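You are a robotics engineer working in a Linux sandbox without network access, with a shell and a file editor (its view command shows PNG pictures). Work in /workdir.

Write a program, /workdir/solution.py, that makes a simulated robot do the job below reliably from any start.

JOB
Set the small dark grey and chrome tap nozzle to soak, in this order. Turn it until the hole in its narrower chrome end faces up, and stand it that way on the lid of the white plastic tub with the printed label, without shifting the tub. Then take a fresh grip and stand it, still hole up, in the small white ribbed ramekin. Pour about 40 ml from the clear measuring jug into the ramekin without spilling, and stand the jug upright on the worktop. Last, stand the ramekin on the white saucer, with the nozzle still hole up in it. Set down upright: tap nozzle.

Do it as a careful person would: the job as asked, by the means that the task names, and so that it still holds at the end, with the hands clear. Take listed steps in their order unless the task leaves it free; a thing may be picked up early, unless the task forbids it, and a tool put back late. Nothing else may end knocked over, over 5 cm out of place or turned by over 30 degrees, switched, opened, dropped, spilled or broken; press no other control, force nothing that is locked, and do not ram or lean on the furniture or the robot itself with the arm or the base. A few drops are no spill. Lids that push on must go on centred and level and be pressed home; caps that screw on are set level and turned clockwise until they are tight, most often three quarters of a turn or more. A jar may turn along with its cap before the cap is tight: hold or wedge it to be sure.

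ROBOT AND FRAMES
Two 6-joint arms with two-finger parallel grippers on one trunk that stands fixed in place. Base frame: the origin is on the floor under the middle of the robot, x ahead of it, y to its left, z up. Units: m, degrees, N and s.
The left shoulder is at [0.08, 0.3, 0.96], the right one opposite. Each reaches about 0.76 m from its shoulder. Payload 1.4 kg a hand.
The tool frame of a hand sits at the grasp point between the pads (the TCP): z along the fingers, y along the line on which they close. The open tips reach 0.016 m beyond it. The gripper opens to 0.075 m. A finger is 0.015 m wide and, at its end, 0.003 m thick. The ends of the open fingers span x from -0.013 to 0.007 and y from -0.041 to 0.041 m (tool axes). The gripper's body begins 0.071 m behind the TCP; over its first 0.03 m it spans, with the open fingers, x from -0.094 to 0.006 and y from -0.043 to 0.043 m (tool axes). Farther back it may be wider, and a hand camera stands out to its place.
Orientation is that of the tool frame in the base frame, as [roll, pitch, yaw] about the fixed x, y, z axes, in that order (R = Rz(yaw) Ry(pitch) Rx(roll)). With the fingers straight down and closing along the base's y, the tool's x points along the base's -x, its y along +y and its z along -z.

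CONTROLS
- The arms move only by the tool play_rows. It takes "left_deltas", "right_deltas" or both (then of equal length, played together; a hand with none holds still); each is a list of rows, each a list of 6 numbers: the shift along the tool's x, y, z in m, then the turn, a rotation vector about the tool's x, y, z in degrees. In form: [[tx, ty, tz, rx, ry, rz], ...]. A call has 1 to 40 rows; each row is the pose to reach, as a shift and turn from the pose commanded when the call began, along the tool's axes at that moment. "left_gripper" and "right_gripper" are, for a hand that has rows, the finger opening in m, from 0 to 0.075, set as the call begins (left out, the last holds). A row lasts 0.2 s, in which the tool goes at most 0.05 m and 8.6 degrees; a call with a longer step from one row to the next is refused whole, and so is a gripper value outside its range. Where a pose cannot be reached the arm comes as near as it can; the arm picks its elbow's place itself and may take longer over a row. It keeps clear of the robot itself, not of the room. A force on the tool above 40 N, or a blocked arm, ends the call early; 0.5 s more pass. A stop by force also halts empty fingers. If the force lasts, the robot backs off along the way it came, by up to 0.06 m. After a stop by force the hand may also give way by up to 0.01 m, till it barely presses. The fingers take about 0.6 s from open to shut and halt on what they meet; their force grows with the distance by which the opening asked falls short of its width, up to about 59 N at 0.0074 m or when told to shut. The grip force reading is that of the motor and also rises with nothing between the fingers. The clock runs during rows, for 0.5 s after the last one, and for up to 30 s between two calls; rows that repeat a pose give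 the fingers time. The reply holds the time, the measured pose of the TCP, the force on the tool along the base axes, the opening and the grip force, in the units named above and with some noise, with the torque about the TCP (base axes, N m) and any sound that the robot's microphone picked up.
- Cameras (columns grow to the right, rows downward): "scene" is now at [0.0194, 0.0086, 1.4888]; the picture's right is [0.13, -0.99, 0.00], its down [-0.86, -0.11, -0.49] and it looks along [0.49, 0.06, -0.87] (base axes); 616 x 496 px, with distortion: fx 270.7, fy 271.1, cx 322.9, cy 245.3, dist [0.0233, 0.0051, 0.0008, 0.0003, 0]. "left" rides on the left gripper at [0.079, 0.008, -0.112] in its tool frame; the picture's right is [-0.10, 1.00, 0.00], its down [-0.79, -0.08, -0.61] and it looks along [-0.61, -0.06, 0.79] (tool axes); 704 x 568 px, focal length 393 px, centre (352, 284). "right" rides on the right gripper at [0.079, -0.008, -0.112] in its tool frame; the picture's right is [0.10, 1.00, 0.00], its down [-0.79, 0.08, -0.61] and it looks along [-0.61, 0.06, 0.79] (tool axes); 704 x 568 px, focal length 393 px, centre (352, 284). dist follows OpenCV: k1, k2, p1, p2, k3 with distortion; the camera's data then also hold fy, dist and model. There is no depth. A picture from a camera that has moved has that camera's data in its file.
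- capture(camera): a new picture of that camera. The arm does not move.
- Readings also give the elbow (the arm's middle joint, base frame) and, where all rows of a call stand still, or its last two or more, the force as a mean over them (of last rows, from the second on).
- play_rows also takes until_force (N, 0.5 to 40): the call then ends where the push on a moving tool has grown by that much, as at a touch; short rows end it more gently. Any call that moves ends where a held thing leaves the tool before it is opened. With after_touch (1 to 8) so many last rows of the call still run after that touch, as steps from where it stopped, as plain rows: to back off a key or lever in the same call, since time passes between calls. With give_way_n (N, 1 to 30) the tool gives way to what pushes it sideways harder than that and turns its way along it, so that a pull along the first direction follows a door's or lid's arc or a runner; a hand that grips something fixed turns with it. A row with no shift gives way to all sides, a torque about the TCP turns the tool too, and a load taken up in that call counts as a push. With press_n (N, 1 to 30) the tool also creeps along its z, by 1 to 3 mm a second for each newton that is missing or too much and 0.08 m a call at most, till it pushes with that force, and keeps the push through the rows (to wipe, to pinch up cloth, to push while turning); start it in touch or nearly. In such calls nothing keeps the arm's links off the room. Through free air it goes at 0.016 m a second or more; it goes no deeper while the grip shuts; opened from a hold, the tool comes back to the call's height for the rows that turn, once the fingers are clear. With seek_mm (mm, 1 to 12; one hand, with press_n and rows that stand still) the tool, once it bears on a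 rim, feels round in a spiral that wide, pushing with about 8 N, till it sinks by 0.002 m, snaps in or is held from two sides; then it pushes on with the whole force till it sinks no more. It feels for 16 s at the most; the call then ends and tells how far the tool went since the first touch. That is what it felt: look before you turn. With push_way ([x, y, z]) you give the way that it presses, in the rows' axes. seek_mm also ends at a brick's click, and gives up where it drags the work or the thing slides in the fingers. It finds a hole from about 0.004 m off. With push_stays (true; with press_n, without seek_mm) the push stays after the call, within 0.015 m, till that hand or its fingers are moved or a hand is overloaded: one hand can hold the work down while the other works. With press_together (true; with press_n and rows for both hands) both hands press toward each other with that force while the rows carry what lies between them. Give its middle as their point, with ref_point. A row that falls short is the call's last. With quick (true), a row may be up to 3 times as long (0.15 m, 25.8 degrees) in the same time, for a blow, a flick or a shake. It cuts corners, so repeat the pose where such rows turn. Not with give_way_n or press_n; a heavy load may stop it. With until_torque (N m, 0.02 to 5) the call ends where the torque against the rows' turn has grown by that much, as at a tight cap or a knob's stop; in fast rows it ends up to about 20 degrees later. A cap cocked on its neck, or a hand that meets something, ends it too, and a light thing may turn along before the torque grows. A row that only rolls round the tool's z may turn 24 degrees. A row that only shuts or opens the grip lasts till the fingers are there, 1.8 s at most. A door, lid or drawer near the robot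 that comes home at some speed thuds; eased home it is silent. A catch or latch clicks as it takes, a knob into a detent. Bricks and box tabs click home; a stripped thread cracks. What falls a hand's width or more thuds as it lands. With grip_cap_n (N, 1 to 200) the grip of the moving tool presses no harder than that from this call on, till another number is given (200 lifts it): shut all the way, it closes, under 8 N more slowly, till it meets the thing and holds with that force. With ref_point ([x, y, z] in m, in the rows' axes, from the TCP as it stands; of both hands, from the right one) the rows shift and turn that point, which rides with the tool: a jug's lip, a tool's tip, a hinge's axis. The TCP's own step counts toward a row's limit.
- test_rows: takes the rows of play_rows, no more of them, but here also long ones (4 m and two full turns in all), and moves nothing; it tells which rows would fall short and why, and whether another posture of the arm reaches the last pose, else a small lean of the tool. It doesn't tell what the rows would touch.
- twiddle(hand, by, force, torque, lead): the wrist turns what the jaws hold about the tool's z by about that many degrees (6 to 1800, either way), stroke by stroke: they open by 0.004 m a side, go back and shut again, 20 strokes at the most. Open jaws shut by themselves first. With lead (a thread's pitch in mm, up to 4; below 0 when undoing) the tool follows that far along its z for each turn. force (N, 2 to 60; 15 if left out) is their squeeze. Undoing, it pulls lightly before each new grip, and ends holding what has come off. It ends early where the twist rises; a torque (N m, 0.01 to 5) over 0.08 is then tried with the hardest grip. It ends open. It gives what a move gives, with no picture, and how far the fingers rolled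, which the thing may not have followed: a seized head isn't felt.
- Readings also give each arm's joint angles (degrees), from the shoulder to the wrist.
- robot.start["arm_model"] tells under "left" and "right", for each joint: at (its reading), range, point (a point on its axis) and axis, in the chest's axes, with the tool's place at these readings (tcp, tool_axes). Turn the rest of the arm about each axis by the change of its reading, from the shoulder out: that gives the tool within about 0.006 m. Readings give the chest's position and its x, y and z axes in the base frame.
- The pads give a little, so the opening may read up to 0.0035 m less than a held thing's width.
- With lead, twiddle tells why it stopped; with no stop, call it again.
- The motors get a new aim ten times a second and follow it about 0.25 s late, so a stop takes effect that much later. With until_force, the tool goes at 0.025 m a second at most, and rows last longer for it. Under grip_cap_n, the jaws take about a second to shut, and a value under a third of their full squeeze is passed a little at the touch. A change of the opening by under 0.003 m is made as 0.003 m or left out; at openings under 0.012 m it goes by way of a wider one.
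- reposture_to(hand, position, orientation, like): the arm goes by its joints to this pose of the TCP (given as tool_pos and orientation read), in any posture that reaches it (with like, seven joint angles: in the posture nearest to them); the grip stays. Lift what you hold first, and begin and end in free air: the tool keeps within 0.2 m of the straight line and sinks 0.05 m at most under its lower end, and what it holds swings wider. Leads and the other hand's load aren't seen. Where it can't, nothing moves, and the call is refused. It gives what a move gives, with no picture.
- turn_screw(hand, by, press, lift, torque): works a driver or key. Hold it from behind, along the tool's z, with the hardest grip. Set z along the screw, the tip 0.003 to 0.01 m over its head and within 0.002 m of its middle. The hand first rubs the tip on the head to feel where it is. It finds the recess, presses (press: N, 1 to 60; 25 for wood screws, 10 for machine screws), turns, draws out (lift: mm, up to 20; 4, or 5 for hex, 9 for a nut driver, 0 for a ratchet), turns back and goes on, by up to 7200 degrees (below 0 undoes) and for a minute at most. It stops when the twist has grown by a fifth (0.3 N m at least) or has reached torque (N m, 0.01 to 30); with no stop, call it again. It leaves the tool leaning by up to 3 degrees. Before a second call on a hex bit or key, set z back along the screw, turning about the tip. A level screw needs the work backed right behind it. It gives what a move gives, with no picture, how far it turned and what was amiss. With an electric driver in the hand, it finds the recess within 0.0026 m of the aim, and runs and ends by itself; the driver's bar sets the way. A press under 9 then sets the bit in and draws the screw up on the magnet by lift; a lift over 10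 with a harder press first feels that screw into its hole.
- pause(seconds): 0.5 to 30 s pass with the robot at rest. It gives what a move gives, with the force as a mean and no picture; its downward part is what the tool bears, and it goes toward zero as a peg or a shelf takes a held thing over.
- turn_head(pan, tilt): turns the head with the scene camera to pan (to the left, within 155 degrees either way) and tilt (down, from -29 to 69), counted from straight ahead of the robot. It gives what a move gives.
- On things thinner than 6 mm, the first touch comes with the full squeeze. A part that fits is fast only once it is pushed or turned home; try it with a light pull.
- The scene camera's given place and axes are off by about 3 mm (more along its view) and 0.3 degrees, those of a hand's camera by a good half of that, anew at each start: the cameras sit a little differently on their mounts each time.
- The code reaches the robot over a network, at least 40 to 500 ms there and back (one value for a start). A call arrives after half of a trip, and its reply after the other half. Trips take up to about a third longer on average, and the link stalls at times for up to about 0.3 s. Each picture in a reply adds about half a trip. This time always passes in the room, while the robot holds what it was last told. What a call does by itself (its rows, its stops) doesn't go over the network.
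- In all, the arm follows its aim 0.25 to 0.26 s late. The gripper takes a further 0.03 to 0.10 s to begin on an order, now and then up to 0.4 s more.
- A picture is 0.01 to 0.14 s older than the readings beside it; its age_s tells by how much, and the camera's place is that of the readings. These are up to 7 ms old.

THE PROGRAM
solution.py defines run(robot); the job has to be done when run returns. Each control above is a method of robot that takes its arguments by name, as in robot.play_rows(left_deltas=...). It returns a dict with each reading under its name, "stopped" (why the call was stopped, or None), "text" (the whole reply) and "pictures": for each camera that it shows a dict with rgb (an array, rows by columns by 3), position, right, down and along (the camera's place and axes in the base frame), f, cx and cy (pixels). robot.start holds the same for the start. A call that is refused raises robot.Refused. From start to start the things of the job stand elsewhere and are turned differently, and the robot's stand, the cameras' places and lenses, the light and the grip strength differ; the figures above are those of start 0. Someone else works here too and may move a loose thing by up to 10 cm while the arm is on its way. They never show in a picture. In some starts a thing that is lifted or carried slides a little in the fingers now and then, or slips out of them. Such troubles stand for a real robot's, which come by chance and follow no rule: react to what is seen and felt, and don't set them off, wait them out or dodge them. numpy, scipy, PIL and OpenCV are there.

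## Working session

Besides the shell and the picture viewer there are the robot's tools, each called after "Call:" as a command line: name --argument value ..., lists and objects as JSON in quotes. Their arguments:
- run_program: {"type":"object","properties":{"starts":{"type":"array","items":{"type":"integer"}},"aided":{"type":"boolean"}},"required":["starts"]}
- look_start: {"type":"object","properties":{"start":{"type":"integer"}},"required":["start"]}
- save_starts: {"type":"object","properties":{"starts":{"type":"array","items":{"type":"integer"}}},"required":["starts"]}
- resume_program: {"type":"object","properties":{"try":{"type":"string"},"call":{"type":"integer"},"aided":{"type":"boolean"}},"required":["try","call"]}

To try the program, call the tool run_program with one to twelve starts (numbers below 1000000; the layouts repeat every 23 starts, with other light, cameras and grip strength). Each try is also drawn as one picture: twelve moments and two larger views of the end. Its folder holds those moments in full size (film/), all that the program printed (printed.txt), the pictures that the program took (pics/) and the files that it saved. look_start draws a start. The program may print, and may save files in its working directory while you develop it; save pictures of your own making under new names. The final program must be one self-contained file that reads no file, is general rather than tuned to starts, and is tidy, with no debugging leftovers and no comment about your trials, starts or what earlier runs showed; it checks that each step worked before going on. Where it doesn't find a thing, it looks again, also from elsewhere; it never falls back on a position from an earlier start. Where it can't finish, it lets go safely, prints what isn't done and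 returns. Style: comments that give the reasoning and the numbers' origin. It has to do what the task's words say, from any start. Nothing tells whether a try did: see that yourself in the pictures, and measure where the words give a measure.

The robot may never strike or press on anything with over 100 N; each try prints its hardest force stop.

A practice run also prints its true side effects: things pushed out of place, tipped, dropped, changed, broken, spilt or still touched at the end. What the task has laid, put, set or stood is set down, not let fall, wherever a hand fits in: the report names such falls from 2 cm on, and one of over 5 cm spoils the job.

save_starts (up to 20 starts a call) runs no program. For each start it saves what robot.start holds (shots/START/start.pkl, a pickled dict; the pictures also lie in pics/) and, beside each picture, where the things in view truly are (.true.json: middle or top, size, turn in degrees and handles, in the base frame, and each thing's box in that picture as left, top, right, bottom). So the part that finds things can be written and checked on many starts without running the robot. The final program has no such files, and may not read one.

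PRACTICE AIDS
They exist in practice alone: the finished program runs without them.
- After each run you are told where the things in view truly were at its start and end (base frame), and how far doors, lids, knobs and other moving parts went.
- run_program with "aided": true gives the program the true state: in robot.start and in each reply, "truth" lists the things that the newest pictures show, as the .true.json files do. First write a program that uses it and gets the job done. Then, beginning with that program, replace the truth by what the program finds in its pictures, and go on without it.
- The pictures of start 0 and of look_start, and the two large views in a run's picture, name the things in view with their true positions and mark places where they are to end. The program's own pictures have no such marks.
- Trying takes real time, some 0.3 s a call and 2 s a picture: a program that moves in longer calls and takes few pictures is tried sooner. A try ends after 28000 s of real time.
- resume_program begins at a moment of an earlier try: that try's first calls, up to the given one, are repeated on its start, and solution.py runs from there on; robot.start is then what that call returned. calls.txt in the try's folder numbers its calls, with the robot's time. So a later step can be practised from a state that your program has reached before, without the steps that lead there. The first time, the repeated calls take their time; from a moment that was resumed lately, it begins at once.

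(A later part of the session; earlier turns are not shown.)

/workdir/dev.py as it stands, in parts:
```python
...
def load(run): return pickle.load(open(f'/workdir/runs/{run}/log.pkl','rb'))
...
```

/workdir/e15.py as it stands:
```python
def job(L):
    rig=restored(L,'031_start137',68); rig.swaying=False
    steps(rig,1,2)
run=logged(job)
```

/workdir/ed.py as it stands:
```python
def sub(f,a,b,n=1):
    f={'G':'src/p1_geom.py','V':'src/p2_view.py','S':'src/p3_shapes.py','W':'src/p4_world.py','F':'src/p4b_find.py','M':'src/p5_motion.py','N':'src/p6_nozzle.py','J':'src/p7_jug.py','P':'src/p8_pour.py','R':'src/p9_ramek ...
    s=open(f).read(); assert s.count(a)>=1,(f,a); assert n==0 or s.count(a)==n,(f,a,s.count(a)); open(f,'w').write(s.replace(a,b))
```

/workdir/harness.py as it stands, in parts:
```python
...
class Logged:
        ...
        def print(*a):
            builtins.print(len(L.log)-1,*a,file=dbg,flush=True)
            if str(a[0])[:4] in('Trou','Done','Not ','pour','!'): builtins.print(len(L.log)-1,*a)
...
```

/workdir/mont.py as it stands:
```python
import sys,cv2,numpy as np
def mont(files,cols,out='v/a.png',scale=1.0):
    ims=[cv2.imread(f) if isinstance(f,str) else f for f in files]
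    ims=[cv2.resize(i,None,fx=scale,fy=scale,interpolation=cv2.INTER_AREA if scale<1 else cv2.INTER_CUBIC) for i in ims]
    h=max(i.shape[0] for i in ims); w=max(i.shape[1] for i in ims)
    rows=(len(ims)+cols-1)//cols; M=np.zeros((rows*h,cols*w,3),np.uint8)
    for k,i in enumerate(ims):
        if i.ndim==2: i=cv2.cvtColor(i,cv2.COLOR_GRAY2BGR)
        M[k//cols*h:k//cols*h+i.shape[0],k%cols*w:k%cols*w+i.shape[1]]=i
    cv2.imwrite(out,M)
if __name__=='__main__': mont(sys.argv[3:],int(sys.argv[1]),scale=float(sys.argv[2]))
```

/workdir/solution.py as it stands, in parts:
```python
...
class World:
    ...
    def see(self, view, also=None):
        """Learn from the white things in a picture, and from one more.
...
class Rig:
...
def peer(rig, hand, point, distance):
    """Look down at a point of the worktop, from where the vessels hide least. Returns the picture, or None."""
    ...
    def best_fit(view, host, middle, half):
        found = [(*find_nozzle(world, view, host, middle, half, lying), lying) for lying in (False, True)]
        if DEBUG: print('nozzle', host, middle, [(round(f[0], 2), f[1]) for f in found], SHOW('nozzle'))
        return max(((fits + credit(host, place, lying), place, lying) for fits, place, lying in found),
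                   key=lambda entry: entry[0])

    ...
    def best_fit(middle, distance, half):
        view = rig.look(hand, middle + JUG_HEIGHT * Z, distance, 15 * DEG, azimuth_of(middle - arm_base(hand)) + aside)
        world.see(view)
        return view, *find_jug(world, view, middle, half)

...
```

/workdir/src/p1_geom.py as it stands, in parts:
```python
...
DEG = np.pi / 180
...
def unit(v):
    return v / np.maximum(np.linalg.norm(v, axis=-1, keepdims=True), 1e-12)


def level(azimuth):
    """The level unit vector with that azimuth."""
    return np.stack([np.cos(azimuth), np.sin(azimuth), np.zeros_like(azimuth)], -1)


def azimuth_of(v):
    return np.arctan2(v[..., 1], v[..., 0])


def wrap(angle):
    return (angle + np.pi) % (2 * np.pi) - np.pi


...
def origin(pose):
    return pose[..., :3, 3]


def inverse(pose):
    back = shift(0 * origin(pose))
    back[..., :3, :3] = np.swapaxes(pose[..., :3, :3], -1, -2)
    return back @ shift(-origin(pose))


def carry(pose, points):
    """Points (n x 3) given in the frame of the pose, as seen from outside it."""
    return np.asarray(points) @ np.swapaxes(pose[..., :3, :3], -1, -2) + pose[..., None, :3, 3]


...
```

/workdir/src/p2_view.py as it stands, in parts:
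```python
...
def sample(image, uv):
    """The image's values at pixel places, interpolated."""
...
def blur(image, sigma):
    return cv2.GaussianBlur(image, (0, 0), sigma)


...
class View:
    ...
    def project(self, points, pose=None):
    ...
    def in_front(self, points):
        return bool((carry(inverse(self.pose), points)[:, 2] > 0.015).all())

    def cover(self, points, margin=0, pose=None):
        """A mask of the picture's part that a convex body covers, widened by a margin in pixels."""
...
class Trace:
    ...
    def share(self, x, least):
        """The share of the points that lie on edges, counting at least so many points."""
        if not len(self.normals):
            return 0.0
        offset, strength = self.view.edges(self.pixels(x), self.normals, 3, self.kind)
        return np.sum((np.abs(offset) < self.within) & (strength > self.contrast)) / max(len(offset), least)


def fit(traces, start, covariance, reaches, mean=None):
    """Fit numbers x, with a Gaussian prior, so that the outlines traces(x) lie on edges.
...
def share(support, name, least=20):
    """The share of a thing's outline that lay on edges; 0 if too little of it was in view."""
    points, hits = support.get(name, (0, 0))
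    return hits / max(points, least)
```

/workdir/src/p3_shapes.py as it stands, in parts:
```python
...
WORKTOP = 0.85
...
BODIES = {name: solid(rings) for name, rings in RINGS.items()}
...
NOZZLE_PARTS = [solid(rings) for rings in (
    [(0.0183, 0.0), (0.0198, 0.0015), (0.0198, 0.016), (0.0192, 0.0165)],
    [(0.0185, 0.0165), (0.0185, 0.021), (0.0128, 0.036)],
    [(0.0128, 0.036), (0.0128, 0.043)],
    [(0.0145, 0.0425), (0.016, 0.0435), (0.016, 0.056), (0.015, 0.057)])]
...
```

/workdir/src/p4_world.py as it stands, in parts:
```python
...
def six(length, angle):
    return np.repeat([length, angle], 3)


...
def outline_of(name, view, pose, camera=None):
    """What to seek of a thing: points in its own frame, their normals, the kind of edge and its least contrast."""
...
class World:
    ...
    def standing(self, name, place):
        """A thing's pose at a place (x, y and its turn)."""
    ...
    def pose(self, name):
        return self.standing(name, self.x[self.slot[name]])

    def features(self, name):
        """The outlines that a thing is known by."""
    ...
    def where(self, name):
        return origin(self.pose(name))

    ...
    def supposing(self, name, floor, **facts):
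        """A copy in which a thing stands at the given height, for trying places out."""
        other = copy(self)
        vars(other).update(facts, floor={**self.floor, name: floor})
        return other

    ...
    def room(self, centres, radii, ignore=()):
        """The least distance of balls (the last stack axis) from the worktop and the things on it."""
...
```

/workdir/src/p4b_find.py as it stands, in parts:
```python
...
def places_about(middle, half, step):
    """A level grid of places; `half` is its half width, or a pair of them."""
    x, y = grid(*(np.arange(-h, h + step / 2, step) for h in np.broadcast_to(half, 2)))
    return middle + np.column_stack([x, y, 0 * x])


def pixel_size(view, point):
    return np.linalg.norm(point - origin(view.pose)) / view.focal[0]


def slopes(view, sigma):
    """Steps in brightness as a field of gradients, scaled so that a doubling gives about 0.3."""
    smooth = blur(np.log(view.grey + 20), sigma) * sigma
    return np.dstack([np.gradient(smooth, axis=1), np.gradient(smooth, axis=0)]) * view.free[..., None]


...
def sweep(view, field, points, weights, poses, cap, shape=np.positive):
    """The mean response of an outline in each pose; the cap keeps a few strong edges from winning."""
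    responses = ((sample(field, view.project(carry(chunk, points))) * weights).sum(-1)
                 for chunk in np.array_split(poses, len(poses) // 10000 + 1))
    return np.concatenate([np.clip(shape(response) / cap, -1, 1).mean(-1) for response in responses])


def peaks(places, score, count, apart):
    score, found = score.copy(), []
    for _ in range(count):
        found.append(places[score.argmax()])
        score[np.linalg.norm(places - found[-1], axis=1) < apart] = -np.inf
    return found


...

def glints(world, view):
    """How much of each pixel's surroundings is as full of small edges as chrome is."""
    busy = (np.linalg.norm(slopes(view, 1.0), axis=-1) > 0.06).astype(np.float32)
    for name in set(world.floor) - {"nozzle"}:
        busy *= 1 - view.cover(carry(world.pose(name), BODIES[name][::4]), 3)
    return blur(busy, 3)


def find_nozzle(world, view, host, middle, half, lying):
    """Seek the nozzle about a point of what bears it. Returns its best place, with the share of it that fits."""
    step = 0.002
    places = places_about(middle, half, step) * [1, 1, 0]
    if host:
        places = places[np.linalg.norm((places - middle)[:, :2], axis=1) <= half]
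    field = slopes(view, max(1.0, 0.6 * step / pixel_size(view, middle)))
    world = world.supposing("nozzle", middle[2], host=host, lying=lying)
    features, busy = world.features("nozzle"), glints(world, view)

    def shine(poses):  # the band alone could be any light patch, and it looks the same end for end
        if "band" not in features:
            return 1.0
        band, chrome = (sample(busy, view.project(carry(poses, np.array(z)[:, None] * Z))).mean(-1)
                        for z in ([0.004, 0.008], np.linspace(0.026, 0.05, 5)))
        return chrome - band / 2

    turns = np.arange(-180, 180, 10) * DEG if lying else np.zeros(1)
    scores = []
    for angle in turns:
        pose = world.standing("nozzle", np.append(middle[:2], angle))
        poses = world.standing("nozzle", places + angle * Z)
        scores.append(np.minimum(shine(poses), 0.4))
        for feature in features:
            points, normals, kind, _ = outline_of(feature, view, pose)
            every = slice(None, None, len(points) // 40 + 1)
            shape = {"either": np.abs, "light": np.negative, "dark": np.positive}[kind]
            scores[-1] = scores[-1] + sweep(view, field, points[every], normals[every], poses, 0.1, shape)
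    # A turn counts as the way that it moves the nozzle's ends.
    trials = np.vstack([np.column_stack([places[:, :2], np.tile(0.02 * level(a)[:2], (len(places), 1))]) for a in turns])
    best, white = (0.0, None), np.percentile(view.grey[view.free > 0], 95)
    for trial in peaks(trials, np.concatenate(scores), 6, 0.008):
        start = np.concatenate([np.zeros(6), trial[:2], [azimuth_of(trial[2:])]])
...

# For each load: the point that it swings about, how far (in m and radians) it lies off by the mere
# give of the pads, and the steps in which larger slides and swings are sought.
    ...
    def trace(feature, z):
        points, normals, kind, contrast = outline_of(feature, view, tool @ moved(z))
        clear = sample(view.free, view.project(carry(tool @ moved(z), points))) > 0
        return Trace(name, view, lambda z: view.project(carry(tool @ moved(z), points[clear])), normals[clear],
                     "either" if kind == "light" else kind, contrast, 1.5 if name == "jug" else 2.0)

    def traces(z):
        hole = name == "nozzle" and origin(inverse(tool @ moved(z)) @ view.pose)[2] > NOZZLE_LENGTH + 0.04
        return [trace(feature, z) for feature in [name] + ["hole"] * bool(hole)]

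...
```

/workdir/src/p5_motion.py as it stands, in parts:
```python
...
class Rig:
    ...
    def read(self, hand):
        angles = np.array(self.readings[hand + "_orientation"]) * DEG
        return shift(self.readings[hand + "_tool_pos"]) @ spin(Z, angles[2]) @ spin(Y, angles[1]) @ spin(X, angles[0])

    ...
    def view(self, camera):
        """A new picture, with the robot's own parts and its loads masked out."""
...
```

View /workdir/v/a.png

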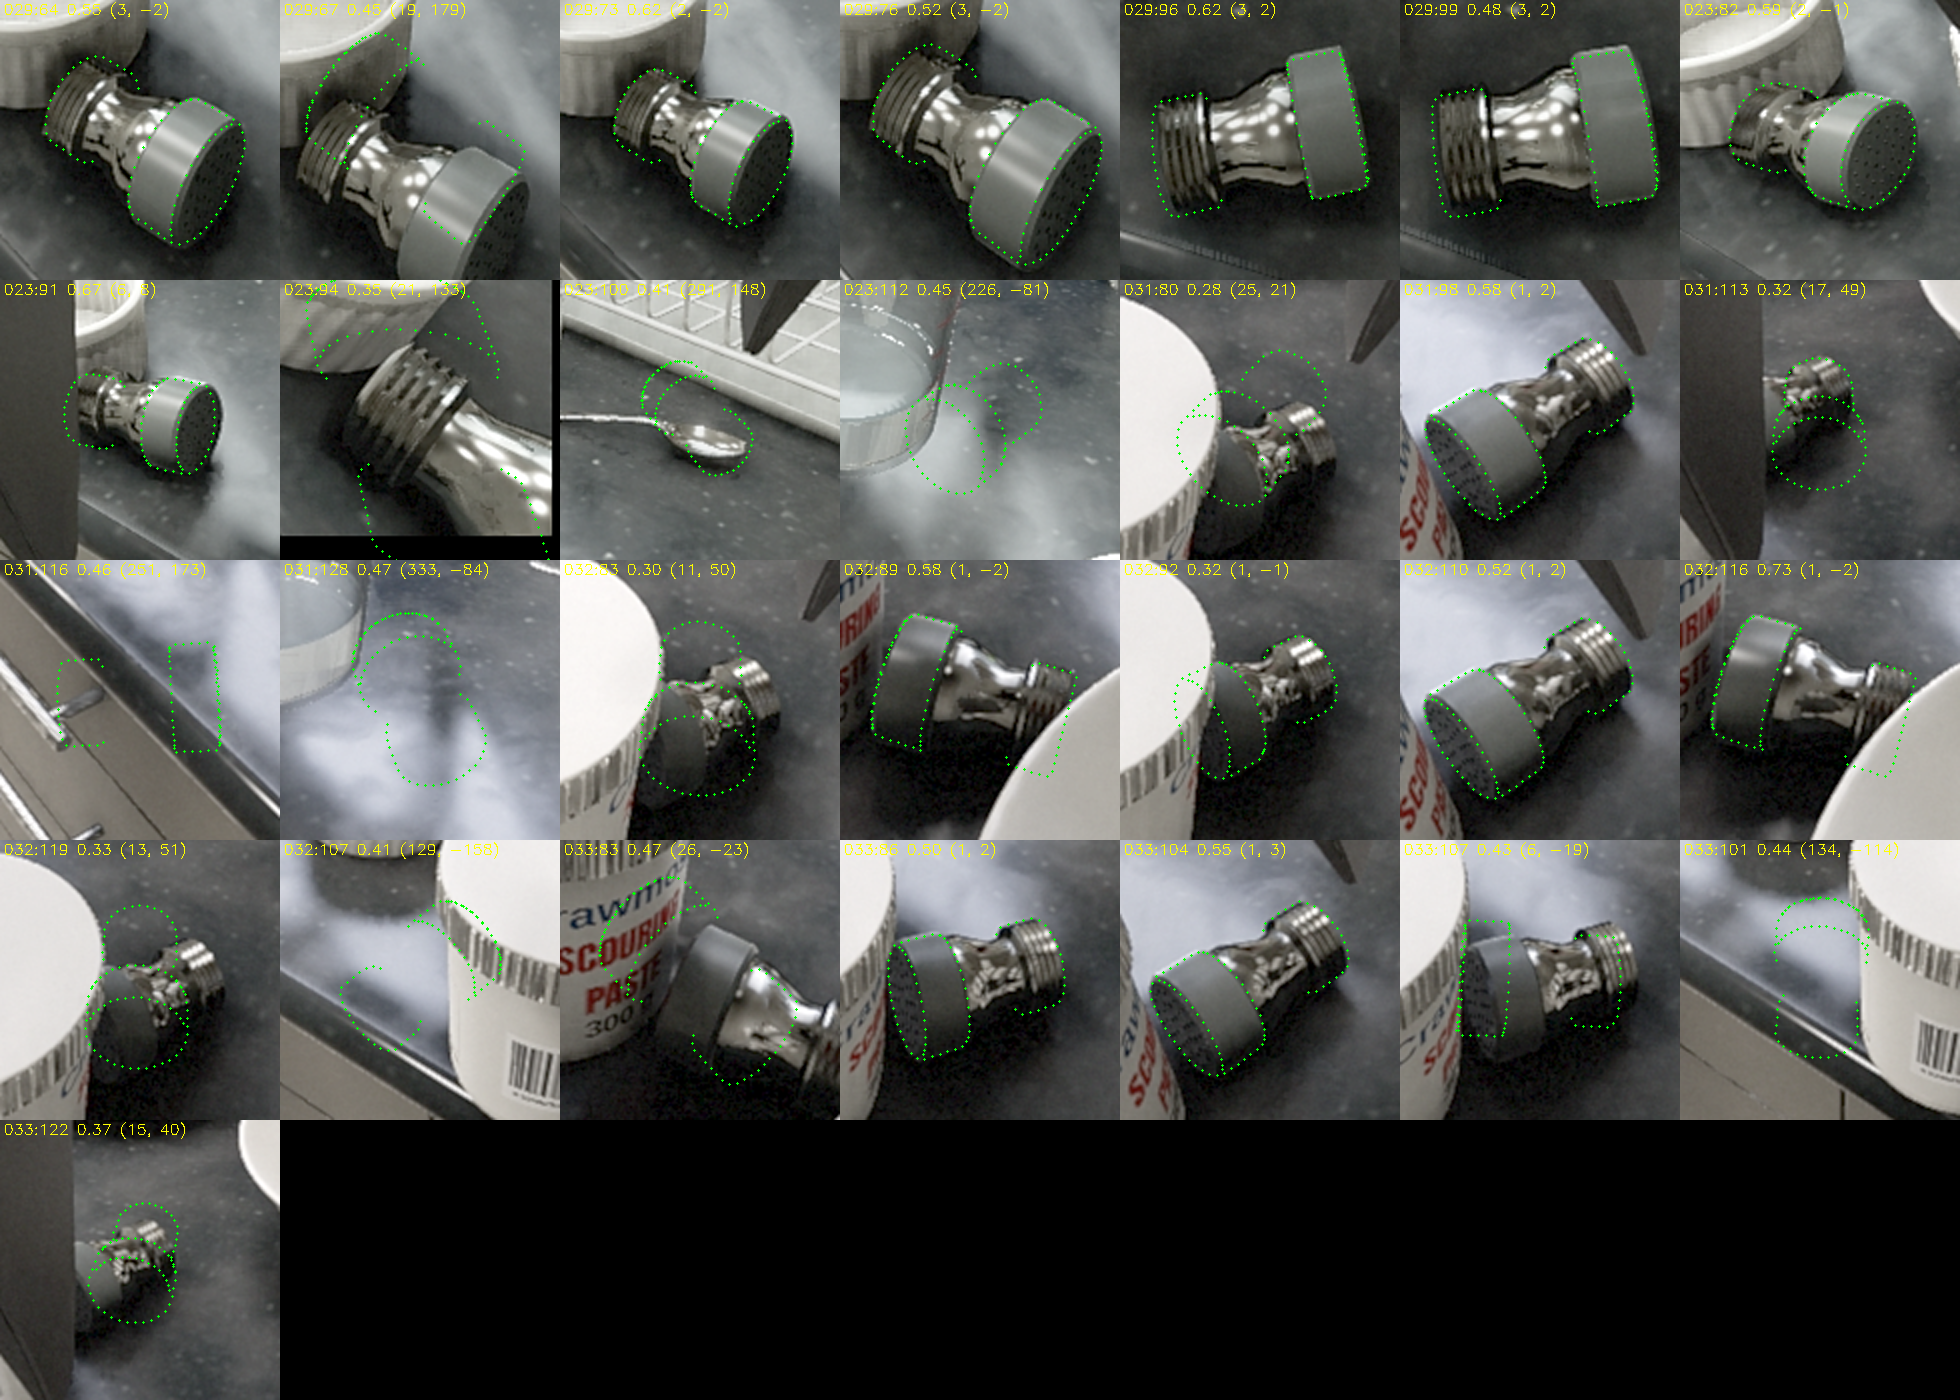

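```bash
cd /workdir && cat > t95.py <<'E'
from dev import *
import dev
D=pickle.load(open('wt.pkl','rb'))
def mk(c,d): o=c.__new__(c); o.__dict__.update(d); return o
def patches(view,pose):
    eye=azimuth_of(origin(inverse(pose)@view.pose))
    def near(rings,w=.8): return np.vstack([r*level(eye+np.linspace(-w,w,5))+z*Z for r,z in rings])
    chrome=near([(.018,.021),(.016,.028),(.013,.036),(.013,.041),(.016,.046),(.016,.051),(.016,.055)])
    band=near([(.02,.006),(.02,.010)])
    pts=np.vstack([r*level(eye+np.array([-1,1])*np.pi/2)+z*Z for r,z in [(.027,.004),(.027,.014),(.025,.026),(.023,.038),(.024,.05),(.02,.06)]])
    return chrome,band,pts
ims=[]
for tag,w,v,mid,t in D:
    W=mk(World,w); v=mk(View,v)
    ang=1.70 if abs(t[0]-.434)<.005 else 2.0 if abs(t[0]-.422)<.005 else -.52
    pos=t[0]<5 and v.in_front(t[None]) and sample(v.free,v.project(t[None]))[0]
    m=np.append(t[:2]+[.02,-.01],WORKTOP) if pos else mid
    W=W.supposing('nozzle',WORKTOP,host=None,lying=True); busy=glints(W,v)
    places=places_about(m,.05 if pos else .09,.002)*[1,1,0]; best=(-9,)
    field=slopes(v,max(1.,.6*.002/pixel_size(v,m)))
    for a in np.arange(-180,180,10)*DEG:
        P0=W.standing('nozzle',np.append(m[:2],a)); Ps=W.standing('nozzle',places+a*Z)
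        c,b,o=(sample(busy,v.project(carry(Ps,p))).mean(-1) for p in patches(v,P0))
        pts,n,_,_=outline_of('band',v,P0); ev=slice(None,None,len(pts)//40+1)
        e=sweep(v,field,pts[ev],n[ev],Ps,.1,np.abs)
        s=c-.5*b-.5*o+e; k=s.argmax()
        if s[k]>best[0]: best=s[k],c[k],b[k],o[k],e[k],places[k]+a*Z
    p=best[-1]; e=(round(np.linalg.norm(p[:2]-t[:2])*1e3),round(wrap(p[2]-ang)/DEG))
    print(tag,'POS' if pos else 'neg',np.round(best[:5],2),e,flush=True)
E
python3 t95.py
```

```text
029:64 POS [1.24 0.57 0.   0.19 0.77] (15, 153)
029:67 POS [1.21 0.49 0.1  0.17 0.85] (10, -177)
029:73 POS [1.25 0.57 0.   0.15 0.76] (18, 153)
029:76 POS [1.26 0.5  0.03 0.17 0.86] (14, -177)
029:96 POS [1.45 0.75 0.02 0.01 0.72] (2, -5)
029:99 POS [1.46 0.73 0.01 0.01 0.75] (2, -5)
023:82 POS [0.96 0.39 0.02 0.1  0.64] (19, 173)
023:91 POS [1.06 0.55 0.19 0.1  0.65] (22, 123)
023:94 POS [1.   0.63 0.02 0.01 0.39] (27, -97)
023:85 neg [0.86 0.32 0.   0.05 0.57] (116, 53)
023:97 neg [0.52 0.   0.   0.   0.52] (288, 163)
023:100 neg [1.05 0.72 0.13 0.05 0.43] (249, -127)
023:109 neg [0.59 0.13 0.   0.01 0.47] (371, -177)
023:112 neg [0.62 0.2  0.03 0.12 0.49] (294, 63)
023:127 neg [0.68 0.34 0.08 0.05 0.4 ] (236, 13)
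031:80 POS [1.11 0.68 0.02 0.06 0.47] (0, 0)
031:98 POS [1.31 0.69 0.2  0.06 0.76] (0, 0)
031:113 POS [1.07 0.81 0.23 0.12 0.44] (25, 60)
031:101 neg [0.87 0.51 0.07 0.15 0.46] (261, 160)
031:104 neg [0.57 0.2  0.04 0.02 0.39] (135, 80)
031:116 neg [0.88 0.51 0.07 0.29 0.55] (278, 40)
031:125 neg [0.58 0.14 0.1  0.   0.49] (219, -120)
031:128 neg [0.7  0.43 0.31 0.15 0.51] (329, 130)
032:83 POS [1.16 0.69 0.03 0.05 0.5 ] (2, 0)
032:89 POS [1.22 0.58 0.   0.01 0.65] (23, 10)
032:92 POS [1.21 0.72 0.04 0.05 0.54] (2, 0)
032:110 POS [1.34 0.72 0.22 0.08 0.77] (3, 0)
032:116 POS [1.24 0.51 0.   0.   0.73] (28, 10)
032:119 POS [1.19 0.7  0.05 0.04 0.53] (2, 0)
032:107 neg [0.96 0.41 0.01 0.05 0.58] (125, 120)
032:125 POS [0.49 0.   0.   0.   0.49] (30, 70)
033:83 POS [1.21 0.56 0.   0.01 0.65] (23, 10)
033:86 POS [1.27 0.7  0.17 0.07 0.7 ] (2, 0)
033:104 POS [1.25 0.7  0.22 0.06 0.7 ] (0, 0)
033:107 POS [1.28 0.69 0.09 0.07 0.67] (0, 0)
033:101 neg [0.92 0.42 0.02 0.09 0.55] (125, 120)
033:110 POS [0.29 0.   0.   0.   0.29] (41, -50)
033:113 neg [0.6  0.19 0.1  0.   0.46] (154, 80)
033:122 POS [1.04 0.81 0.24 0.16 0.43] (24, 70)
```

```bash
cd /workdir && cat > t95.py <<'E'
from dev import *
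import dev
D=pickle.load(open('wt.pkl','rb'))
def mk(c,d): o=c.__new__(c); o.__dict__.update(d); return o
def patches(view,pose):
    eye=azimuth_of(origin(inverse(pose)@view.pose))
    def near(rings,w=.8): return np.vstack([r*level(eye+np.linspace(-w,w,5))+z*Z for r,z in rings])
    chrome=near([(.018,.021),(.017,.026),(.015,.031),(.013,.036),(.013,.041)])
    band=near([(.02,.006),(.02,.010)])
    pts=np.vstack([r*level(eye+np.array([-1,1])*np.pi/2)+z*Z for r,z in [(.027,.004),(.027,.014),(.025,.026),(.023,.038),(.024,.05),(.02,.06)]])
    return chrome,band,pts,near([(.016,.046),(.016,.05),(.016,.054)],.7)
ims=[]
for tag,w,v,mid,t in D:
    W=mk(World,w); v=mk(View,v)
    ang=1.70 if abs(t[0]-.434)<.005 else 2.0 if abs(t[0]-.422)<.005 else -.52
    pos=t[0]<5 and v.in_front(t[None]) and sample(v.free,v.project(t[None]))[0]
    m=np.append(t[:2]+[.02,-.01],WORKTOP) if pos else mid
    W=W.supposing('nozzle',WORKTOP,host=None,lying=True)
    g=slopes(v,1.0)*(v.grey<.75*np.percentile(v.grey,97))[...,None]
    busy=blur((np.linalg.norm(slopes(v,1.),axis=-1)>.06).astype(np.float32),2)
    for name in set(W.floor)-{'nozzle'}: busy*=1-.5*v.cover(carry(W.pose(name),BODIES[name][::4]),3)
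    g=slopes(v,.5); mag=np.linalg.norm(g,axis=-1,keepdims=True); u=g/(mag+.015)
    T=blur(np.dstack([u[...,0]**2-u[...,1]**2,2*u[...,0]*u[...,1]]).astype(np.float32),2)
    places=places_about(m,.05 if pos else .09,.002)*[1,1,0]; best=(-9,); tr=None
    places=places[W.room(places[:,None]+(WORKTOP+.019)*Z,.012,['nozzle','worktop'])>0]
    field=slopes(v,max(1.,.6*.002/pixel_size(v,m)))
    for a in np.arange(-180,180,10)*DEG:
        P0=W.standing('nozzle',np.append(m[:2],a)); Ps=W.standing('nozzle',places+a*Z)
        pp=patches(v,P0)
        c,b,o=(sample(busy,v.project(carry(Ps,p))).mean(-1) for p in pp[:3])
        ax=unit(v.project(carry(P0,pp[3]+.001*Z))-v.project(carry(P0,pp[3])))
        th=(sample(T,v.project(carry(Ps,pp[3])))*np.stack([ax[:,0]**2-ax[:,1]**2,2*ax[:,0]*ax[:,1]],-1)).sum(-1).mean(-1)
        pts,n,_,_=outline_of('band',v,P0); ev=slice(None,None,len(pts)//40+1)
        e=sweep(v,field,pts[ev],n[ev],Ps,.1,np.abs)
        s=c-.5*b-.5*o+e+2*np.minimum(th,.3); k=s.argmax()
        if s[k]>best[0]: best=s[k],c[k],b[k],o[k],e[k],th[k],places[k]+a*Z
        if pos and abs(wrap(a-ang))<5.1*DEG:
            k=np.argmax(s-9*(np.linalg.norm((places-t)[:,:2],axis=1)>.004)); tr=np.round([s[k],c[k],b[k],o[k],e[k],th[k]],2)
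    p=best[-1]; e=(round(np.linalg.norm(p[:2]-t[:2])*1e3),round(wrap(p[2]-ang)/DEG))
    print(tag,'POS' if pos else 'neg',np.round(best[:6],2),e,tr if e[0]>4 else '',flush=True)
E
python3 t95.py
```

```text
029:64 POS [1.75 0.81 0.14 0.11 0.7  0.18] (3, -7) 
029:67 POS [1.74 0.77 0.08 0.15 0.64 0.22] (4, 3) 
029:73 POS [1.63 0.8  0.17 0.09 0.74 0.11] (4, -7) 
029:76 POS [1.81 0.77 0.08 0.17 0.67 0.25] (3, -7) 
029:96 POS [2.15 0.84 0.   0.1  0.76 0.3 ] (3, 5) 
029:99 POS [2.13 0.83 0.   0.08 0.8  0.27] (3, 5) 
023:82 POS [1.33 0.5  0.16 0.31 0.55 0.26] (10, 163) [ 0.87  0.58  0.2   0.25  0.84 -0.16]
023:91 POS [1.54 0.59 0.53 0.06 0.69 0.28] (29, 113) [ 0.97  0.68  0.41  0.25  0.63 -0.01]
023:94 POS [1.3  0.68 0.01 0.09 0.2  0.24] (10, -27) [1.01 0.43 0.   0.05 0.15 0.23]
023:85 neg [1.34 0.22 0.   0.07 0.55 0.3 ] (115, 53) None
023:97 neg [1.14 0.29 0.   0.01 0.26 0.35] (243, -87) None
023:100 neg [1.74 0.81 0.11 0.04 0.4  0.36] (245, 123) None
023:109 neg [0.89 0.03 0.01 0.04 0.29 0.33] (274, -147) None
023:112 neg [1.02 0.12 0.09 0.13 0.49 0.26] (294, 63) None
023:127 neg [1.23 0.5  0.01 0.1  0.21 0.29] (253, -47) None
031:80 POS [1.67 0.74 0.03 0.06 0.4  0.29] (20, 60) [ 0.82  0.69  0.1   0.09  0.46 -0.11]
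031:98 POS [1.69 0.87 0.19 0.2  0.5  0.26] (20, 70) [ 1.19  0.69  0.18  0.04  0.76 -0.07]
031:113 POS [1.75 0.86 0.18 0.13 0.44 0.33] (25, 60) [ 0.57  0.66  0.22  0.09  0.31 -0.12]
031:101 neg [1.25 0.36 0.04 0.17 0.39 0.31] (250, 180) None
031:104 neg [1.13 0.25 0.   0.03 0.3  0.34] (131, 30) None
031:116 neg [1.49 0.49 0.03 0.28 0.55 0.33] (278, 40) None
031:125 neg [0.87 0.03 0.   0.06 0.27 0.3 ] (276, 80) None
031:128 neg [1.13 0.32 0.   0.01 0.21 0.31] (295, 180) None
032:83 POS [1.73 0.76 0.03 0.05 0.41 0.3 ] (20, 60) [ 0.82  0.74  0.13  0.08  0.5  -0.16]
032:89 POS [1.67 0.72 0.12 0.01 0.68 0.17] (3, 0) 
032:92 POS [1.84 0.86 0.03 0.04 0.41 0.33] (18, 70) [ 0.77  0.71  0.05  0.08  0.46 -0.17]
032:110 POS [1.74 0.83 0.18 0.19 0.52 0.29] (20, 70) [ 1.2   0.68  0.17  0.03  0.74 -0.06]
032:116 POS [1.69 0.65 0.22 0.03 0.65 0.26] (3, -10) 
032:119 POS [1.76 0.84 0.04 0.06 0.39 0.28] (16, 70) [ 0.72  0.73  0.09  0.05  0.53 -0.23]
032:107 neg [1.34 0.53 0.03 0.21 0.33 0.31] (154, 30) None
032:125 POS [1.08 0.21 0.08 0.05 0.38 0.28] (20, 50) [0.22 0.02 0.14 0.13 0.32 0.  ]
033:83 POS [1.46 0.76 0.22 0.01 0.67 0.07] (4, -10) 
033:86 POS [1.51 0.78 0.03 0.15 0.33 0.25] (21, 80) [ 1.09  0.73  0.13  0.07  0.66 -0.1 ]
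033:104 POS [1.78 0.82 0.15 0.16 0.53 0.29] (20, 70) [ 1.12  0.72  0.2   0.05  0.7  -0.09]
033:107 POS [1.46 0.82 0.01 0.1  0.35 0.17] (18, 80) [ 1.18  0.73  0.05  0.09  0.67 -0.08]
033:101 neg [1.41 0.58 0.   0.19 0.33 0.33] (148, -140) None
033:110 POS [0.83 0.02 0.01 0.03 0.24 0.29] (76, -160) [0.01 0.   0.   0.   0.01 0.  ]
033:113 neg [1.16 0.26 0.   0.04 0.32 0.34] (132, 30) None
033:122 POS [1.6  0.88 0.25 0.15 0.43 0.25] (25, 60) [ 0.78  0.78  0.28  0.11  0.47 -0.14]
```

```bash
cd /workdir && sed -e 's/^        th=(sample(T.*/        th=sample(busy,v.project(carry(Ps,pp[3]))).mean(-1)/' -e 's/s=c-.5\*b-.5\*o+e+2\*np.minimum(th,.3)/s=.6*c+.3*th-.5*b-.5*o+e/' t95.py > t96.py && python3 t96.py
```

```text
029:64 POS [1.19 0.8  0.14 0.12 0.71 0.42] (2, 3) 
029:67 POS [1.22 0.75 0.09 0.12 0.73 0.47] (2, 3) 
029:73 POS [1.19 0.83 0.24 0.07 0.75 0.32] (3, -7) 
029:76 POS [1.19 0.75 0.09 0.12 0.72 0.43] (2, 3) 
029:96 POS [1.46 0.86 0.   0.   0.72 0.75] (2, -5) 
029:99 POS [1.45 0.86 0.   0.01 0.75 0.64] (2, -5) 
023:82 POS [1.1  0.58 0.2  0.25 0.84 0.47] (3, 3) 
023:91 POS [0.93 0.55 0.11 0.4  0.66 0.63] (15, 13) [0.76 0.68 0.41 0.25 0.63 0.17]
023:94 POS [0.93 0.68 0.06 0.07 0.42 0.57] (27, -97) [0.6  0.44 0.   0.04 0.16 0.65]
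023:85 neg [0.81 0.22 0.   0.07 0.55 0.53] (115, 53) None
023:97 neg [0.54 0.23 0.03 0.03 0.38 0.17] (267, -27) None
023:100 neg [1.01 0.75 0.16 0.03 0.43 0.77] (250, -127) None
023:109 neg [0.44 0.   0.03 0.   0.45 0.  ] (269, 23) None
023:112 neg [0.6  0.14 0.   0.04 0.54 0.  ] (232, -137) None
023:127 neg [0.68 0.51 0.28 0.08 0.42 0.46] (236, -27) None
031:80 POS [1.05 0.83 0.09 0.08 0.42 0.72] (4, 10) 
031:98 POS [1.28 0.69 0.18 0.04 0.76 0.73] (0, 0) 
031:113 POS [1.06 0.86 0.18 0.13 0.44 0.84] (25, 60) [0.8  0.7  0.17 0.11 0.31 0.68]
031:101 neg [0.83 0.45 0.05 0.12 0.46 0.61] (261, 160) None
031:104 neg [0.64 0.38 0.04 0.04 0.36 0.29] (145, 60) None
031:116 neg [0.88 0.49 0.03 0.28 0.55 0.62] (278, 40) None
031:125 neg [0.47 0.   0.   0.   0.48 0.  ] (250, -70) None
031:128 neg [0.69 0.42 0.29 0.14 0.51 0.51] (329, 130) None
032:83 POS [1.08 0.76 0.03 0.05 0.41 0.84] (20, 60) [1.05 0.74 0.13 0.08 0.5  0.68]
032:89 POS [1.2  0.72 0.12 0.01 0.68 0.54] (3, 0) 
032:92 POS [1.13 0.74 0.08 0.07 0.54 0.75] (2, 0) 
032:110 POS [1.29 0.71 0.22 0.07 0.77 0.78] (3, 0) 
032:116 POS [1.21 0.7  0.18 0.03 0.73 0.58] (0, 0) 
032:119 POS [1.12 0.73 0.09 0.05 0.53 0.73] (2, 0) 
032:107 neg [0.9  0.51 0.03 0.15 0.56 0.43] (146, -80) None
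032:125 POS [0.56 0.2  0.13 0.   0.41 0.33] (14, 110) [0.2  0.02 0.14 0.13 0.32 0.  ]
033:83 POS [1.16 0.76 0.22 0.01 0.67 0.48] (4, -10) 
033:86 POS [1.2  0.74 0.17 0.1  0.7  0.65] (2, 0) 
033:104 POS [1.21 0.72 0.2  0.05 0.7  0.67] (0, 0) 
033:107 POS [1.24 0.73 0.05 0.09 0.67 0.65] (0, 0) 
033:101 neg [0.88 0.52 0.02 0.14 0.51 0.45] (146, -80) None
033:110 POS [0.33 0.03 0.03 0.05 0.29 0.22] (78, -150) [0.01 0.   0.   0.   0.01 0.  ]
033:113 neg [0.62 0.25 0.07 0.05 0.44 0.3 ] (142, 70) None
033:122 POS [1.02 0.85 0.19 0.14 0.43 0.83] (24, 70) [0.97 0.78 0.28 0.11 0.47 0.74]
```

```bash
cd /workdir && python3 - <<'E'
from ed import sub
s=open('src/p4b_find.py').read()
a=s.index('def glints'); b=s.index('# For each load: the point')
new='''def glints(world, view):
    """How much of each pixel's surroundings is as full of small edges as chrome is."""
    busy = blur((np.linalg.norm(slopes(view, 1.0), axis=-1) > 0.06).astype(np.float32), 2)
    for name in set(world.floor) - {"nozzle"}:  # ribs and print are busy too, but chrome may lie before them
        busy *= 1 - 0.5 * view.cover(carry(world.pose(name), BODIES[name][::4]), 3)
    return busy


def shine(view, busy, pose, poses):
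    """How busy the nozzle's cone and thread are, and how calm its band and its ground, in poses near a given one."""
    eye = azimuth_of(origin(inverse(pose) @ view.pose))
    front, flanks = np.linspace(-0.8, 0.8, 5), np.array([-90, 90]) * DEG
    patches = [(0.6, front, [(0.018, 0.021), (0.017, 0.026), (0.015, 0.031), (0.013, 0.036), (0.013, 0.041)]),
               (0.3, front, [(0.016, 0.046), (0.016, 0.05), (0.016, 0.054)]),
               (-0.5, front, [(0.02, 0.006), (0.02, 0.01)]),
               (-0.5, flanks, [(0.027, 0.004), (0.027, 0.014), (0.025, 0.026), (0.023, 0.038), (0.024, 0.05)])]
    total = 0.0
    for weight, sides, rings in patches:
        points = np.vstack([radius * level(eye + sides) + height * Z for radius, height in rings])
        total = total + weight * sample(busy, view.project(carry(poses, points))).mean(-1)
    return total


def find_nozzle(world, view, host, middle, half, lying):
    """Seek the nozzle about a point of what bears it. Returns how well it fits best, from 0 to 1, and where."""
    step = 0.002
    places = places_about(middle, half, step) * [1, 1, 0]
    if host:
        places = places[np.linalg.norm((places - middle)[:, :2], axis=1) <= half]
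    else:
        places = places[world.room(places[:, None] + (WORKTOP + 0.019) * Z, 0.012, ["nozzle", "worktop"]) > 0]
    if not len(places):
        return 0.0, None
    field = slopes(view, max(1.0, 0.6 * step / pixel_size(view, middle)))
    world = world.supposing("nozzle", middle[2], host=host, lying=lying)
    fallen = lying and not host  # on the dark worktop its outline alone tells too little
    busy = glints(world, view) if fallen else None

    def rough(angle, places):
        pose = world.standing("nozzle", np.append(places[:, :2].mean(0), angle))
        poses = world.standing("nozzle", places + angle * Z)
        score = shine(view, busy, pose, poses) if fallen else 0.0
        for feature in world.features("nozzle"):
            points, normals, kind, _ = outline_of(feature, view, pose)
            every = slice(None, None, len(points) // 40 + 1)
            shape = {"either": np.abs, "light": np.negative, "dark": np.positive}[kind]
            score = score + sweep(view, field, points[every], normals[every], poses, 0.1, shape)
        return score

    turns = np.arange(-180, 180, 10) * DEG if lying else np.zeros(1)
    # A turn counts as the way that it moves the nozzle's ends.
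    trials = np.vstack([np.hstack([places[:, :2], np.tile(0.02 * level(a)[:2], (len(places), 1))]) for a in turns])
    best, white = (0.0, None), np.percentile(view.grey[view.free > 0], 95)
    for trial in peaks(trials, np.concatenate([rough(angle, places) for angle in turns]), 6, 0.008):
        start = np.concatenate([np.zeros(6), trial[:2], [azimuth_of(trial[2:])]])
        spread = np.diag(np.append(six(0.0005, 0.05 * DEG), [0.004, 0.004, 0.15]) ** 2)
        z, _, _ = fit(lambda z: world.traces(view, ["nozzle"], z), start, spread, (6, 4, 3, 3))
        if fallen:  # scaled to match: the nozzle gives 1.05 and more, a spoon 1.0, gleams up to 0.9
            fits = rough(z[8], z[None, 6:] * [1, 1, 0])[0] / 2
        else:
            fits = max(trace.share(z, 36) for trace in world.traces(view, ["nozzle"], z))
        # The lines of an empty white vessel may fit as well, but the nozzle is under half as bright.
        part = NOZZLE_PARTS[-1] if "hole" in world.features("nozzle") else BODIES["nozzle"]
        inside = view.grey[view.cover(carry(world.standing("nozzle", z[6:]), part[::4])) & view.free > 0]
        if fits > best[0] and np.sum(inside < 0.7 * white) > 0.5 * len(inside):
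            best = fits, z[6:]
    return best


'''
open('src/p4b_find.py','w').write(s[:a]+new+s[b:])
E
cat > t94.py <<'E'
from dev import *
import dev
D=pickle.load(open('wt.pkl','rb'))
def mk(c,d): o=c.__new__(c); o.__dict__.update(d); return o
for tag,w,v,mid,t in D:
    W=mk(World,w); v=mk(View,v)
    ang=1.70 if abs(t[0]-.434)<.005 else 2.0 if abs(t[0]-.422)<.005 else -.52
    pos=t[0]<5 and v.in_front(t[None]) and sample(v.free,v.project(t[None]))[0]
    m=np.append(t[:2]+[.02,-.01],WORKTOP) if pos else mid
    t0=time.time(); f,p=find_nozzle(W,v,None,m,.05 if pos else .09,True); f2,_=find_nozzle(W,v,None,m,.05 if pos else .09,False)
    e=(round(np.linalg.norm(p[:2]-t[:2])*1e3),round(wrap(p[2]-ang)/DEG)) if p is not None else None
    sh=[]
    if p is not None:
      W2=W.supposing('nozzle',WORKTOP,host=None,lying=True)
      for d in ([0,0,0],[.03,0,0],[-.03,.03,0]):
        z=np.r_[np.zeros(6),p+d]; T=W2.traces(v,['nozzle'],z)[0]; T.within=2
        for c in (6,4,3): T.contrast=c; sh.append(T.share(z,20))
    P=places_about(m,.16,.004); g=sample(blur(glints(W,v),8),v.project(P+.02*Z))
    print(tag,'POS' if pos else 'neg',round(f,2),round(f2,2),e,round(time.time()-t0,1),np.round(sh,2),'glint',g.max().round(2),round(np.linalg.norm((P[g.argmax()]-t)[:2])*1e3),flush=True)
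E
python3 t94.py
```

```text
029:64 POS 0.65 0.34 (3, -3) 2.8 [0.66 0.66 0.7  0.15 0.24 0.25 0.18 0.24 0.33] glint 0.8 14
029:67 POS 0.62 0.37 (2, 2) 2.6 [0.51 0.54 0.57 0.16 0.23 0.31 0.16 0.21 0.26] glint 0.82 18
029:73 POS 0.64 0.36 (2, -3) 2.6 [0.69 0.72 0.76 0.21 0.28 0.35 0.2  0.29 0.35] glint 0.79 11
029:76 POS 0.6 0.39 (3, -2) 2.7 [0.61 0.64 0.66 0.17 0.27 0.36 0.18 0.25 0.3 ] glint 0.81 18
029:96 POS 0.76 0.35 (3, 1) 2.1 [0.66 0.68 0.69 0.11 0.17 0.2  0.23 0.27 0.32] glint 0.86 18
029:99 POS 0.74 0.26 (2, -2) 1.9 [0.56 0.57 0.59 0.11 0.14 0.18 0.21 0.23 0.26] glint 0.84 15
023:82 POS 0.5 0.37 (2, -1) 1.7 [0.76 0.81 0.83 0.26 0.32 0.41 0.2  0.28 0.34] glint 0.67 98
023:91 POS 0.48 0.39 (17, 11) 1.8 [0.52 0.59 0.62 0.34 0.49 0.53 0.38 0.38 0.38] glint 0.64 13
023:94 POS 0.41 0.29 (30, -117) 1.9 [0.32 0.41 0.47 0.33 0.35 0.37 0.13 0.25 0.34] glint 0.85 18
023:85 neg 0.4 0.34 (119, 56) 3.8 [0.41 0.43 0.47 0.24 0.35 0.41 0.1  0.16 0.23] glint 0.69 162
023:97 neg 0.26 0.15 (264, -31) 4.0 [0.15 0.22 0.24 0.15 0.24 0.33 0.05 0.13 0.25] glint 0.71 316
023:100 neg 0.5 0.5 (247, 117) 5.7 [0.32 0.35 0.41 0.37 0.5  0.55 0.24 0.41 0.46] glint 0.76 258
023:109 neg 0.23 0.19 (270, 25) 3.2 [0.11 0.22 0.29 0.15 0.28 0.35 0.13 0.17 0.24] glint 0.5 223
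023:112 neg 0.3 0.22 (233, -143) 2.2 [0.63 0.67 0.7  0.21 0.36 0.44 0.32 0.36 0.39] glint 0.59 197
023:127 neg 0.33 0.28 (224, -35) 4.3 [0.23 0.24 0.3  0.17 0.22 0.25 0.15 0.16 0.19] glint 0.58 214
031:80 POS 0.54 0.27 (3, 9) 1.5 [0.28 0.34 0.47 0.24 0.29 0.36 0.22 0.22 0.23] glint 0.82 17
031:98 POS 0.66 0.28 (1, 2) 1.5 [0.67 0.74 0.82 0.41 0.45 0.5  0.3  0.33 0.35] glint 0.85 17
031:113 POS 0.53 0.28 (22, 59) 1.5 [0.3  0.32 0.37 0.13 0.15 0.21 0.   0.1  0.15] glint 0.77 17
031:101 neg 0.37 0.31 (251, 164) 3.0 [0.34 0.4  0.46 0.05 0.09 0.28 0.25 0.26 0.31] glint 0.71 228
031:104 neg 0.29 0.17 (131, 39) 3.4 [0.16 0.28 0.34 0.14 0.22 0.29 0.22 0.34 0.39] glint 0.55 326
031:116 neg 0.4 0.36 (240, 144) 4.8 [0.4  0.44 0.49 0.23 0.36 0.45 0.24 0.28 0.31] glint 0.59 252
031:125 neg 0.22 0.06 (250, -68) 5.5 [0.2  0.29 0.36 0.   0.06 0.07 0.04 0.06 0.08] glint 0.41 119
031:128 neg 0.35 0.42 (313, 64) 5.4 [0.48 0.64 0.66 0.26 0.37 0.42 0.27 0.36 0.4 ] glint 0.62 311
032:83 POS 0.51 0.25 (21, 57) 2.4 [0.17 0.26 0.33 0.24 0.28 0.33 0.15 0.16 0.17] glint 0.83 17
032:89 POS 0.59 0.3 (1, -2) 2.6 [0.74 0.75 0.75 0.3  0.38 0.41 0.44 0.47 0.5 ] glint 0.82 12
032:92 POS 0.55 0.24 (1, -1) 2.8 [0.37 0.48 0.6  0.25 0.34 0.41 0.21 0.23 0.25] glint 0.82 17
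032:110 POS 0.64 0.34 (1, 2) 2.7 [0.69 0.71 0.78 0.35 0.44 0.48 0.31 0.35 0.38] glint 0.83 17
032:116 POS 0.61 0.27 (1, -2) 2.8 [0.79 0.79 0.79 0.31 0.35 0.37 0.37 0.38 0.45] glint 0.8 12
032:119 POS 0.55 0.26 (1, -2) 1.8 [0.39 0.48 0.56 0.24 0.35 0.44 0.2  0.23 0.24] glint 0.81 17
032:107 neg 0.42 0.36 (143, 69) 4.2 [0.38 0.4  0.41 0.34 0.37 0.42 0.07 0.14 0.19] glint 0.58 133
032:125 POS 0.27 0.0 (20, 50) 1.2 [0.   0.   0.   0.   0.   0.   0.23 0.24 0.26] glint 0.41 180
033:83 POS 0.56 0.25 (2, -1) 1.6 [0.53 0.59 0.64 0.36 0.43 0.5  0.53 0.54 0.54] glint 0.83 12
033:86 POS 0.62 0.39 (1, 2) 1.5 [0.61 0.68 0.75 0.35 0.46 0.54 0.28 0.3  0.32] glint 0.85 13
033:104 POS 0.62 0.36 (1, 3) 1.5 [0.62 0.71 0.72 0.35 0.45 0.46 0.24 0.3  0.31] glint 0.84 17
033:107 POS 0.64 0.39 (1, 0) 1.5 [0.51 0.65 0.65 0.32 0.41 0.5  0.28 0.32 0.34] glint 0.84 13
033:101 neg 0.45 0.41 (152, -61) 3.9 [0.53 0.61 0.63 0.32 0.44 0.48 0.05 0.12 0.18] glint 0.59 135
033:110 POS 0.17 0.14 (76, -146) 1.6 [0.3  0.43 0.52 0.11 0.14 0.16 0.07 0.15 0.28] glint 0.38 146
033:113 neg 0.28 0.2 (150, -66) 3.5 [0.24 0.4  0.48 0.21 0.35 0.42 0.14 0.23 0.32] glint 0.57 316
033:122 POS 0.51 0.33 (23, 62) 1.5 [0.36 0.42 0.44 0.17 0.22 0.3  0.15 0.18 0.24] glint 0.76 17
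```

```bash
cd /workdir && python3 - <<'E'
from ed import sub
sub('W','np.vstack([outward, *normals]), "either", 6.0','np.vstack([outward, *normals]), "either", 4.0')
sub('W','''    if name == "band":  # against the dark worktop the silhouette is faint, so the band's two edges are added''','''    if name == "fallen":  # against the dark worktop the nozzle's silhouette is faint, so its band's edges are added''')
sub('W','''            return ["band"]  # the chrome is lost against the dark worktop''','''            return ["fallen"]''')
sub('F','''    fallen = lying and not host  # on the dark worktop its outline alone tells too little''','''    fallen = "fallen" in world.features("nozzle")  # then its outline alone tells too little''')
sub('N','''by 0.7 and more, as little else does.''','''by about 0.8, as little else does.''')
sub('N','shine = sample(blur(glints(world, view), 8), view.project(spots + 0.02 * Z))\n            if shine.max() > 0.65 and (view := peer(rig, hand, spots[shine.argmax()], 0.24)):\n                yield view, None, spots[shine.argmax()], 0.05',
 'busy = sample(blur(glints(world, view), 8), view.project(spots + 0.02 * Z))\n            if busy.max() > 0.72 and (view := peer(rig, hand, spots[busy.argmax()], 0.24)):\n                yield view, None, spots[busy.argmax()], 0.05')
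sub('N','''        if host is None and fits > 0.55:  # gleams on the worktop may pass for it, but they don't stay put
            middle = np.append(place[:2], WORKTOP)
            view = peer(rig, hand, middle, 0.19) or view
            fits, place, lying = best_fit(view, None, middle, 0.03)
            found = fits > 0.5 and np.linalg.norm(place[:2] - middle[:2]) < 0.01
''','''        if host is None and fits > 0.47:  # gleams on the worktop may pass for it, but they don't stay put
            middle = np.append(place[:2], WORKTOP)
            view = peer(rig, hand, middle, 0.19) or view
            fits, place, lying = best_fit(view, None, middle, 0.03)
            found = fits > 0.535 and np.linalg.norm(place[:2] - middle[:2]) < 0.01
''')
sub('N','''            seen = world.see(rig.view(camera), name)
''','''            view = rig.view(camera)
            seen = world.see(view, name)
            if seen.get(name) is False and "fallen" in world.features(name):  # its glint tells more than its edges
                seen[name] = find_nozzle(world, view, None, np.append(before[:2], WORKTOP), 0.004, True)[0] > 0.45
''')
E
cat src/p*.py harness.py e15.py > solution.py
```

```text
(no output)
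```

Call:
resume_program --try "031_start137" --call 68 --aided true

```text
start 137: the program ran to its end; ended at 247 s after 51 calls; force stops 0; side effects: none; picture: runs/034_start137/film.png
truly, at the start (base frame, m): tap nozzle middle [0.555, -0.302, 0.876], turned 159.0 degrees; tub lid middle [0.423, -0.109, 0.936], turned 118.0 degrees; ramekin top [0.512, 0.054, 0.858], turned 122.0 degrees; measuring jug middle [0.463, 0.276, 0.922], turned 160.0 degrees; ramekin middle [0.512, 0.054, 0.873], turned 122.0 degrees; right worktop top [0.72, -0.15, 0.85], turned -90.0 degrees; used saucer top [0.709, -0.09, 0.856], turned 118.0 degrees; scouring paste tub middle [0.423, -0.109, 0.896], turned 118.0 degrees; noodle bowl middle [0.55, -0.3, 0.892], turned -90.0 degrees; mug middle [0.695, 0.42, 0.897], turned 145.0 degrees; sink plug middle [0.688, 0.533, 0.865], turned -90.0 degrees; tumbler middle [0.715, 0.325, 0.896], turned -90.0 degrees; top drawer middle [0.674, 0.25, 0.734], slid to 0.0 (shut 0.0, open 0.575); teaspoon middle [0.685, 0.205, 0.857], turned -68.0 degrees; left food cupboard door middle [0.429, -0.251, 0.486], turned to 0.0 degrees (shut 0.0, open 108.0); second drawer middle [0.674, 0.25, 0.6], slid to 0.0 (shut 0.0, open 0.575)
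truly, at the end (base frame, m): tap nozzle middle [0.49, -0.151, 0.868], turned 45.0 degrees; tub lid middle [0.423, -0.109, 0.936], turned 118.0 degrees; ramekin top [0.512, 0.054, 0.858], turned 122.0 degrees; measuring jug middle [0.463, 0.276, 0.922], turned 160.0 degrees; ramekin middle [0.512, 0.054, 0.873], turned 122.0 degrees; right worktop top [0.72, -0.15, 0.85], turned -90.0 degrees; used saucer top [0.709, -0.09, 0.856], turned 118.0 degrees; scouring paste tub middle [0.423, -0.109, 0.896], turned 118.0 degrees; noodle bowl middle [0.538, -0.303, 0.892], turned -89.0 degrees; saucer middle [0.709, -0.09, 0.86], turned 118.0 degrees
truly, parts that move: top drawer slides from 0 (shut) to 575 (open) mm: 0 at the start, 0 to 0 on the way, 0 at the end; left food cupboard door turns from 0 (shut) to 108 (open) degrees: 0 at the start, 0 to 0 on the way, 0 at the end; second drawer slides from 0 (shut) to 575 (open) mm: 0 at the start, 0 to 0 on the way, 0 at the end; kettle switch turns from 0 (shut) to 14 (open) degrees: 0 at the start, 0 to 0 on the way, 0 at the end; kitchen scale tare button slides from 0 (shut) to 2 (open) mm: -0 at the start, -0 to -0 on the way, -0 at the end
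86 Trouble no grip on the nozzle can be reached
102 Trouble no grip on the nozzle can be reached
118 Trouble no grip on the nozzle can be reached
```

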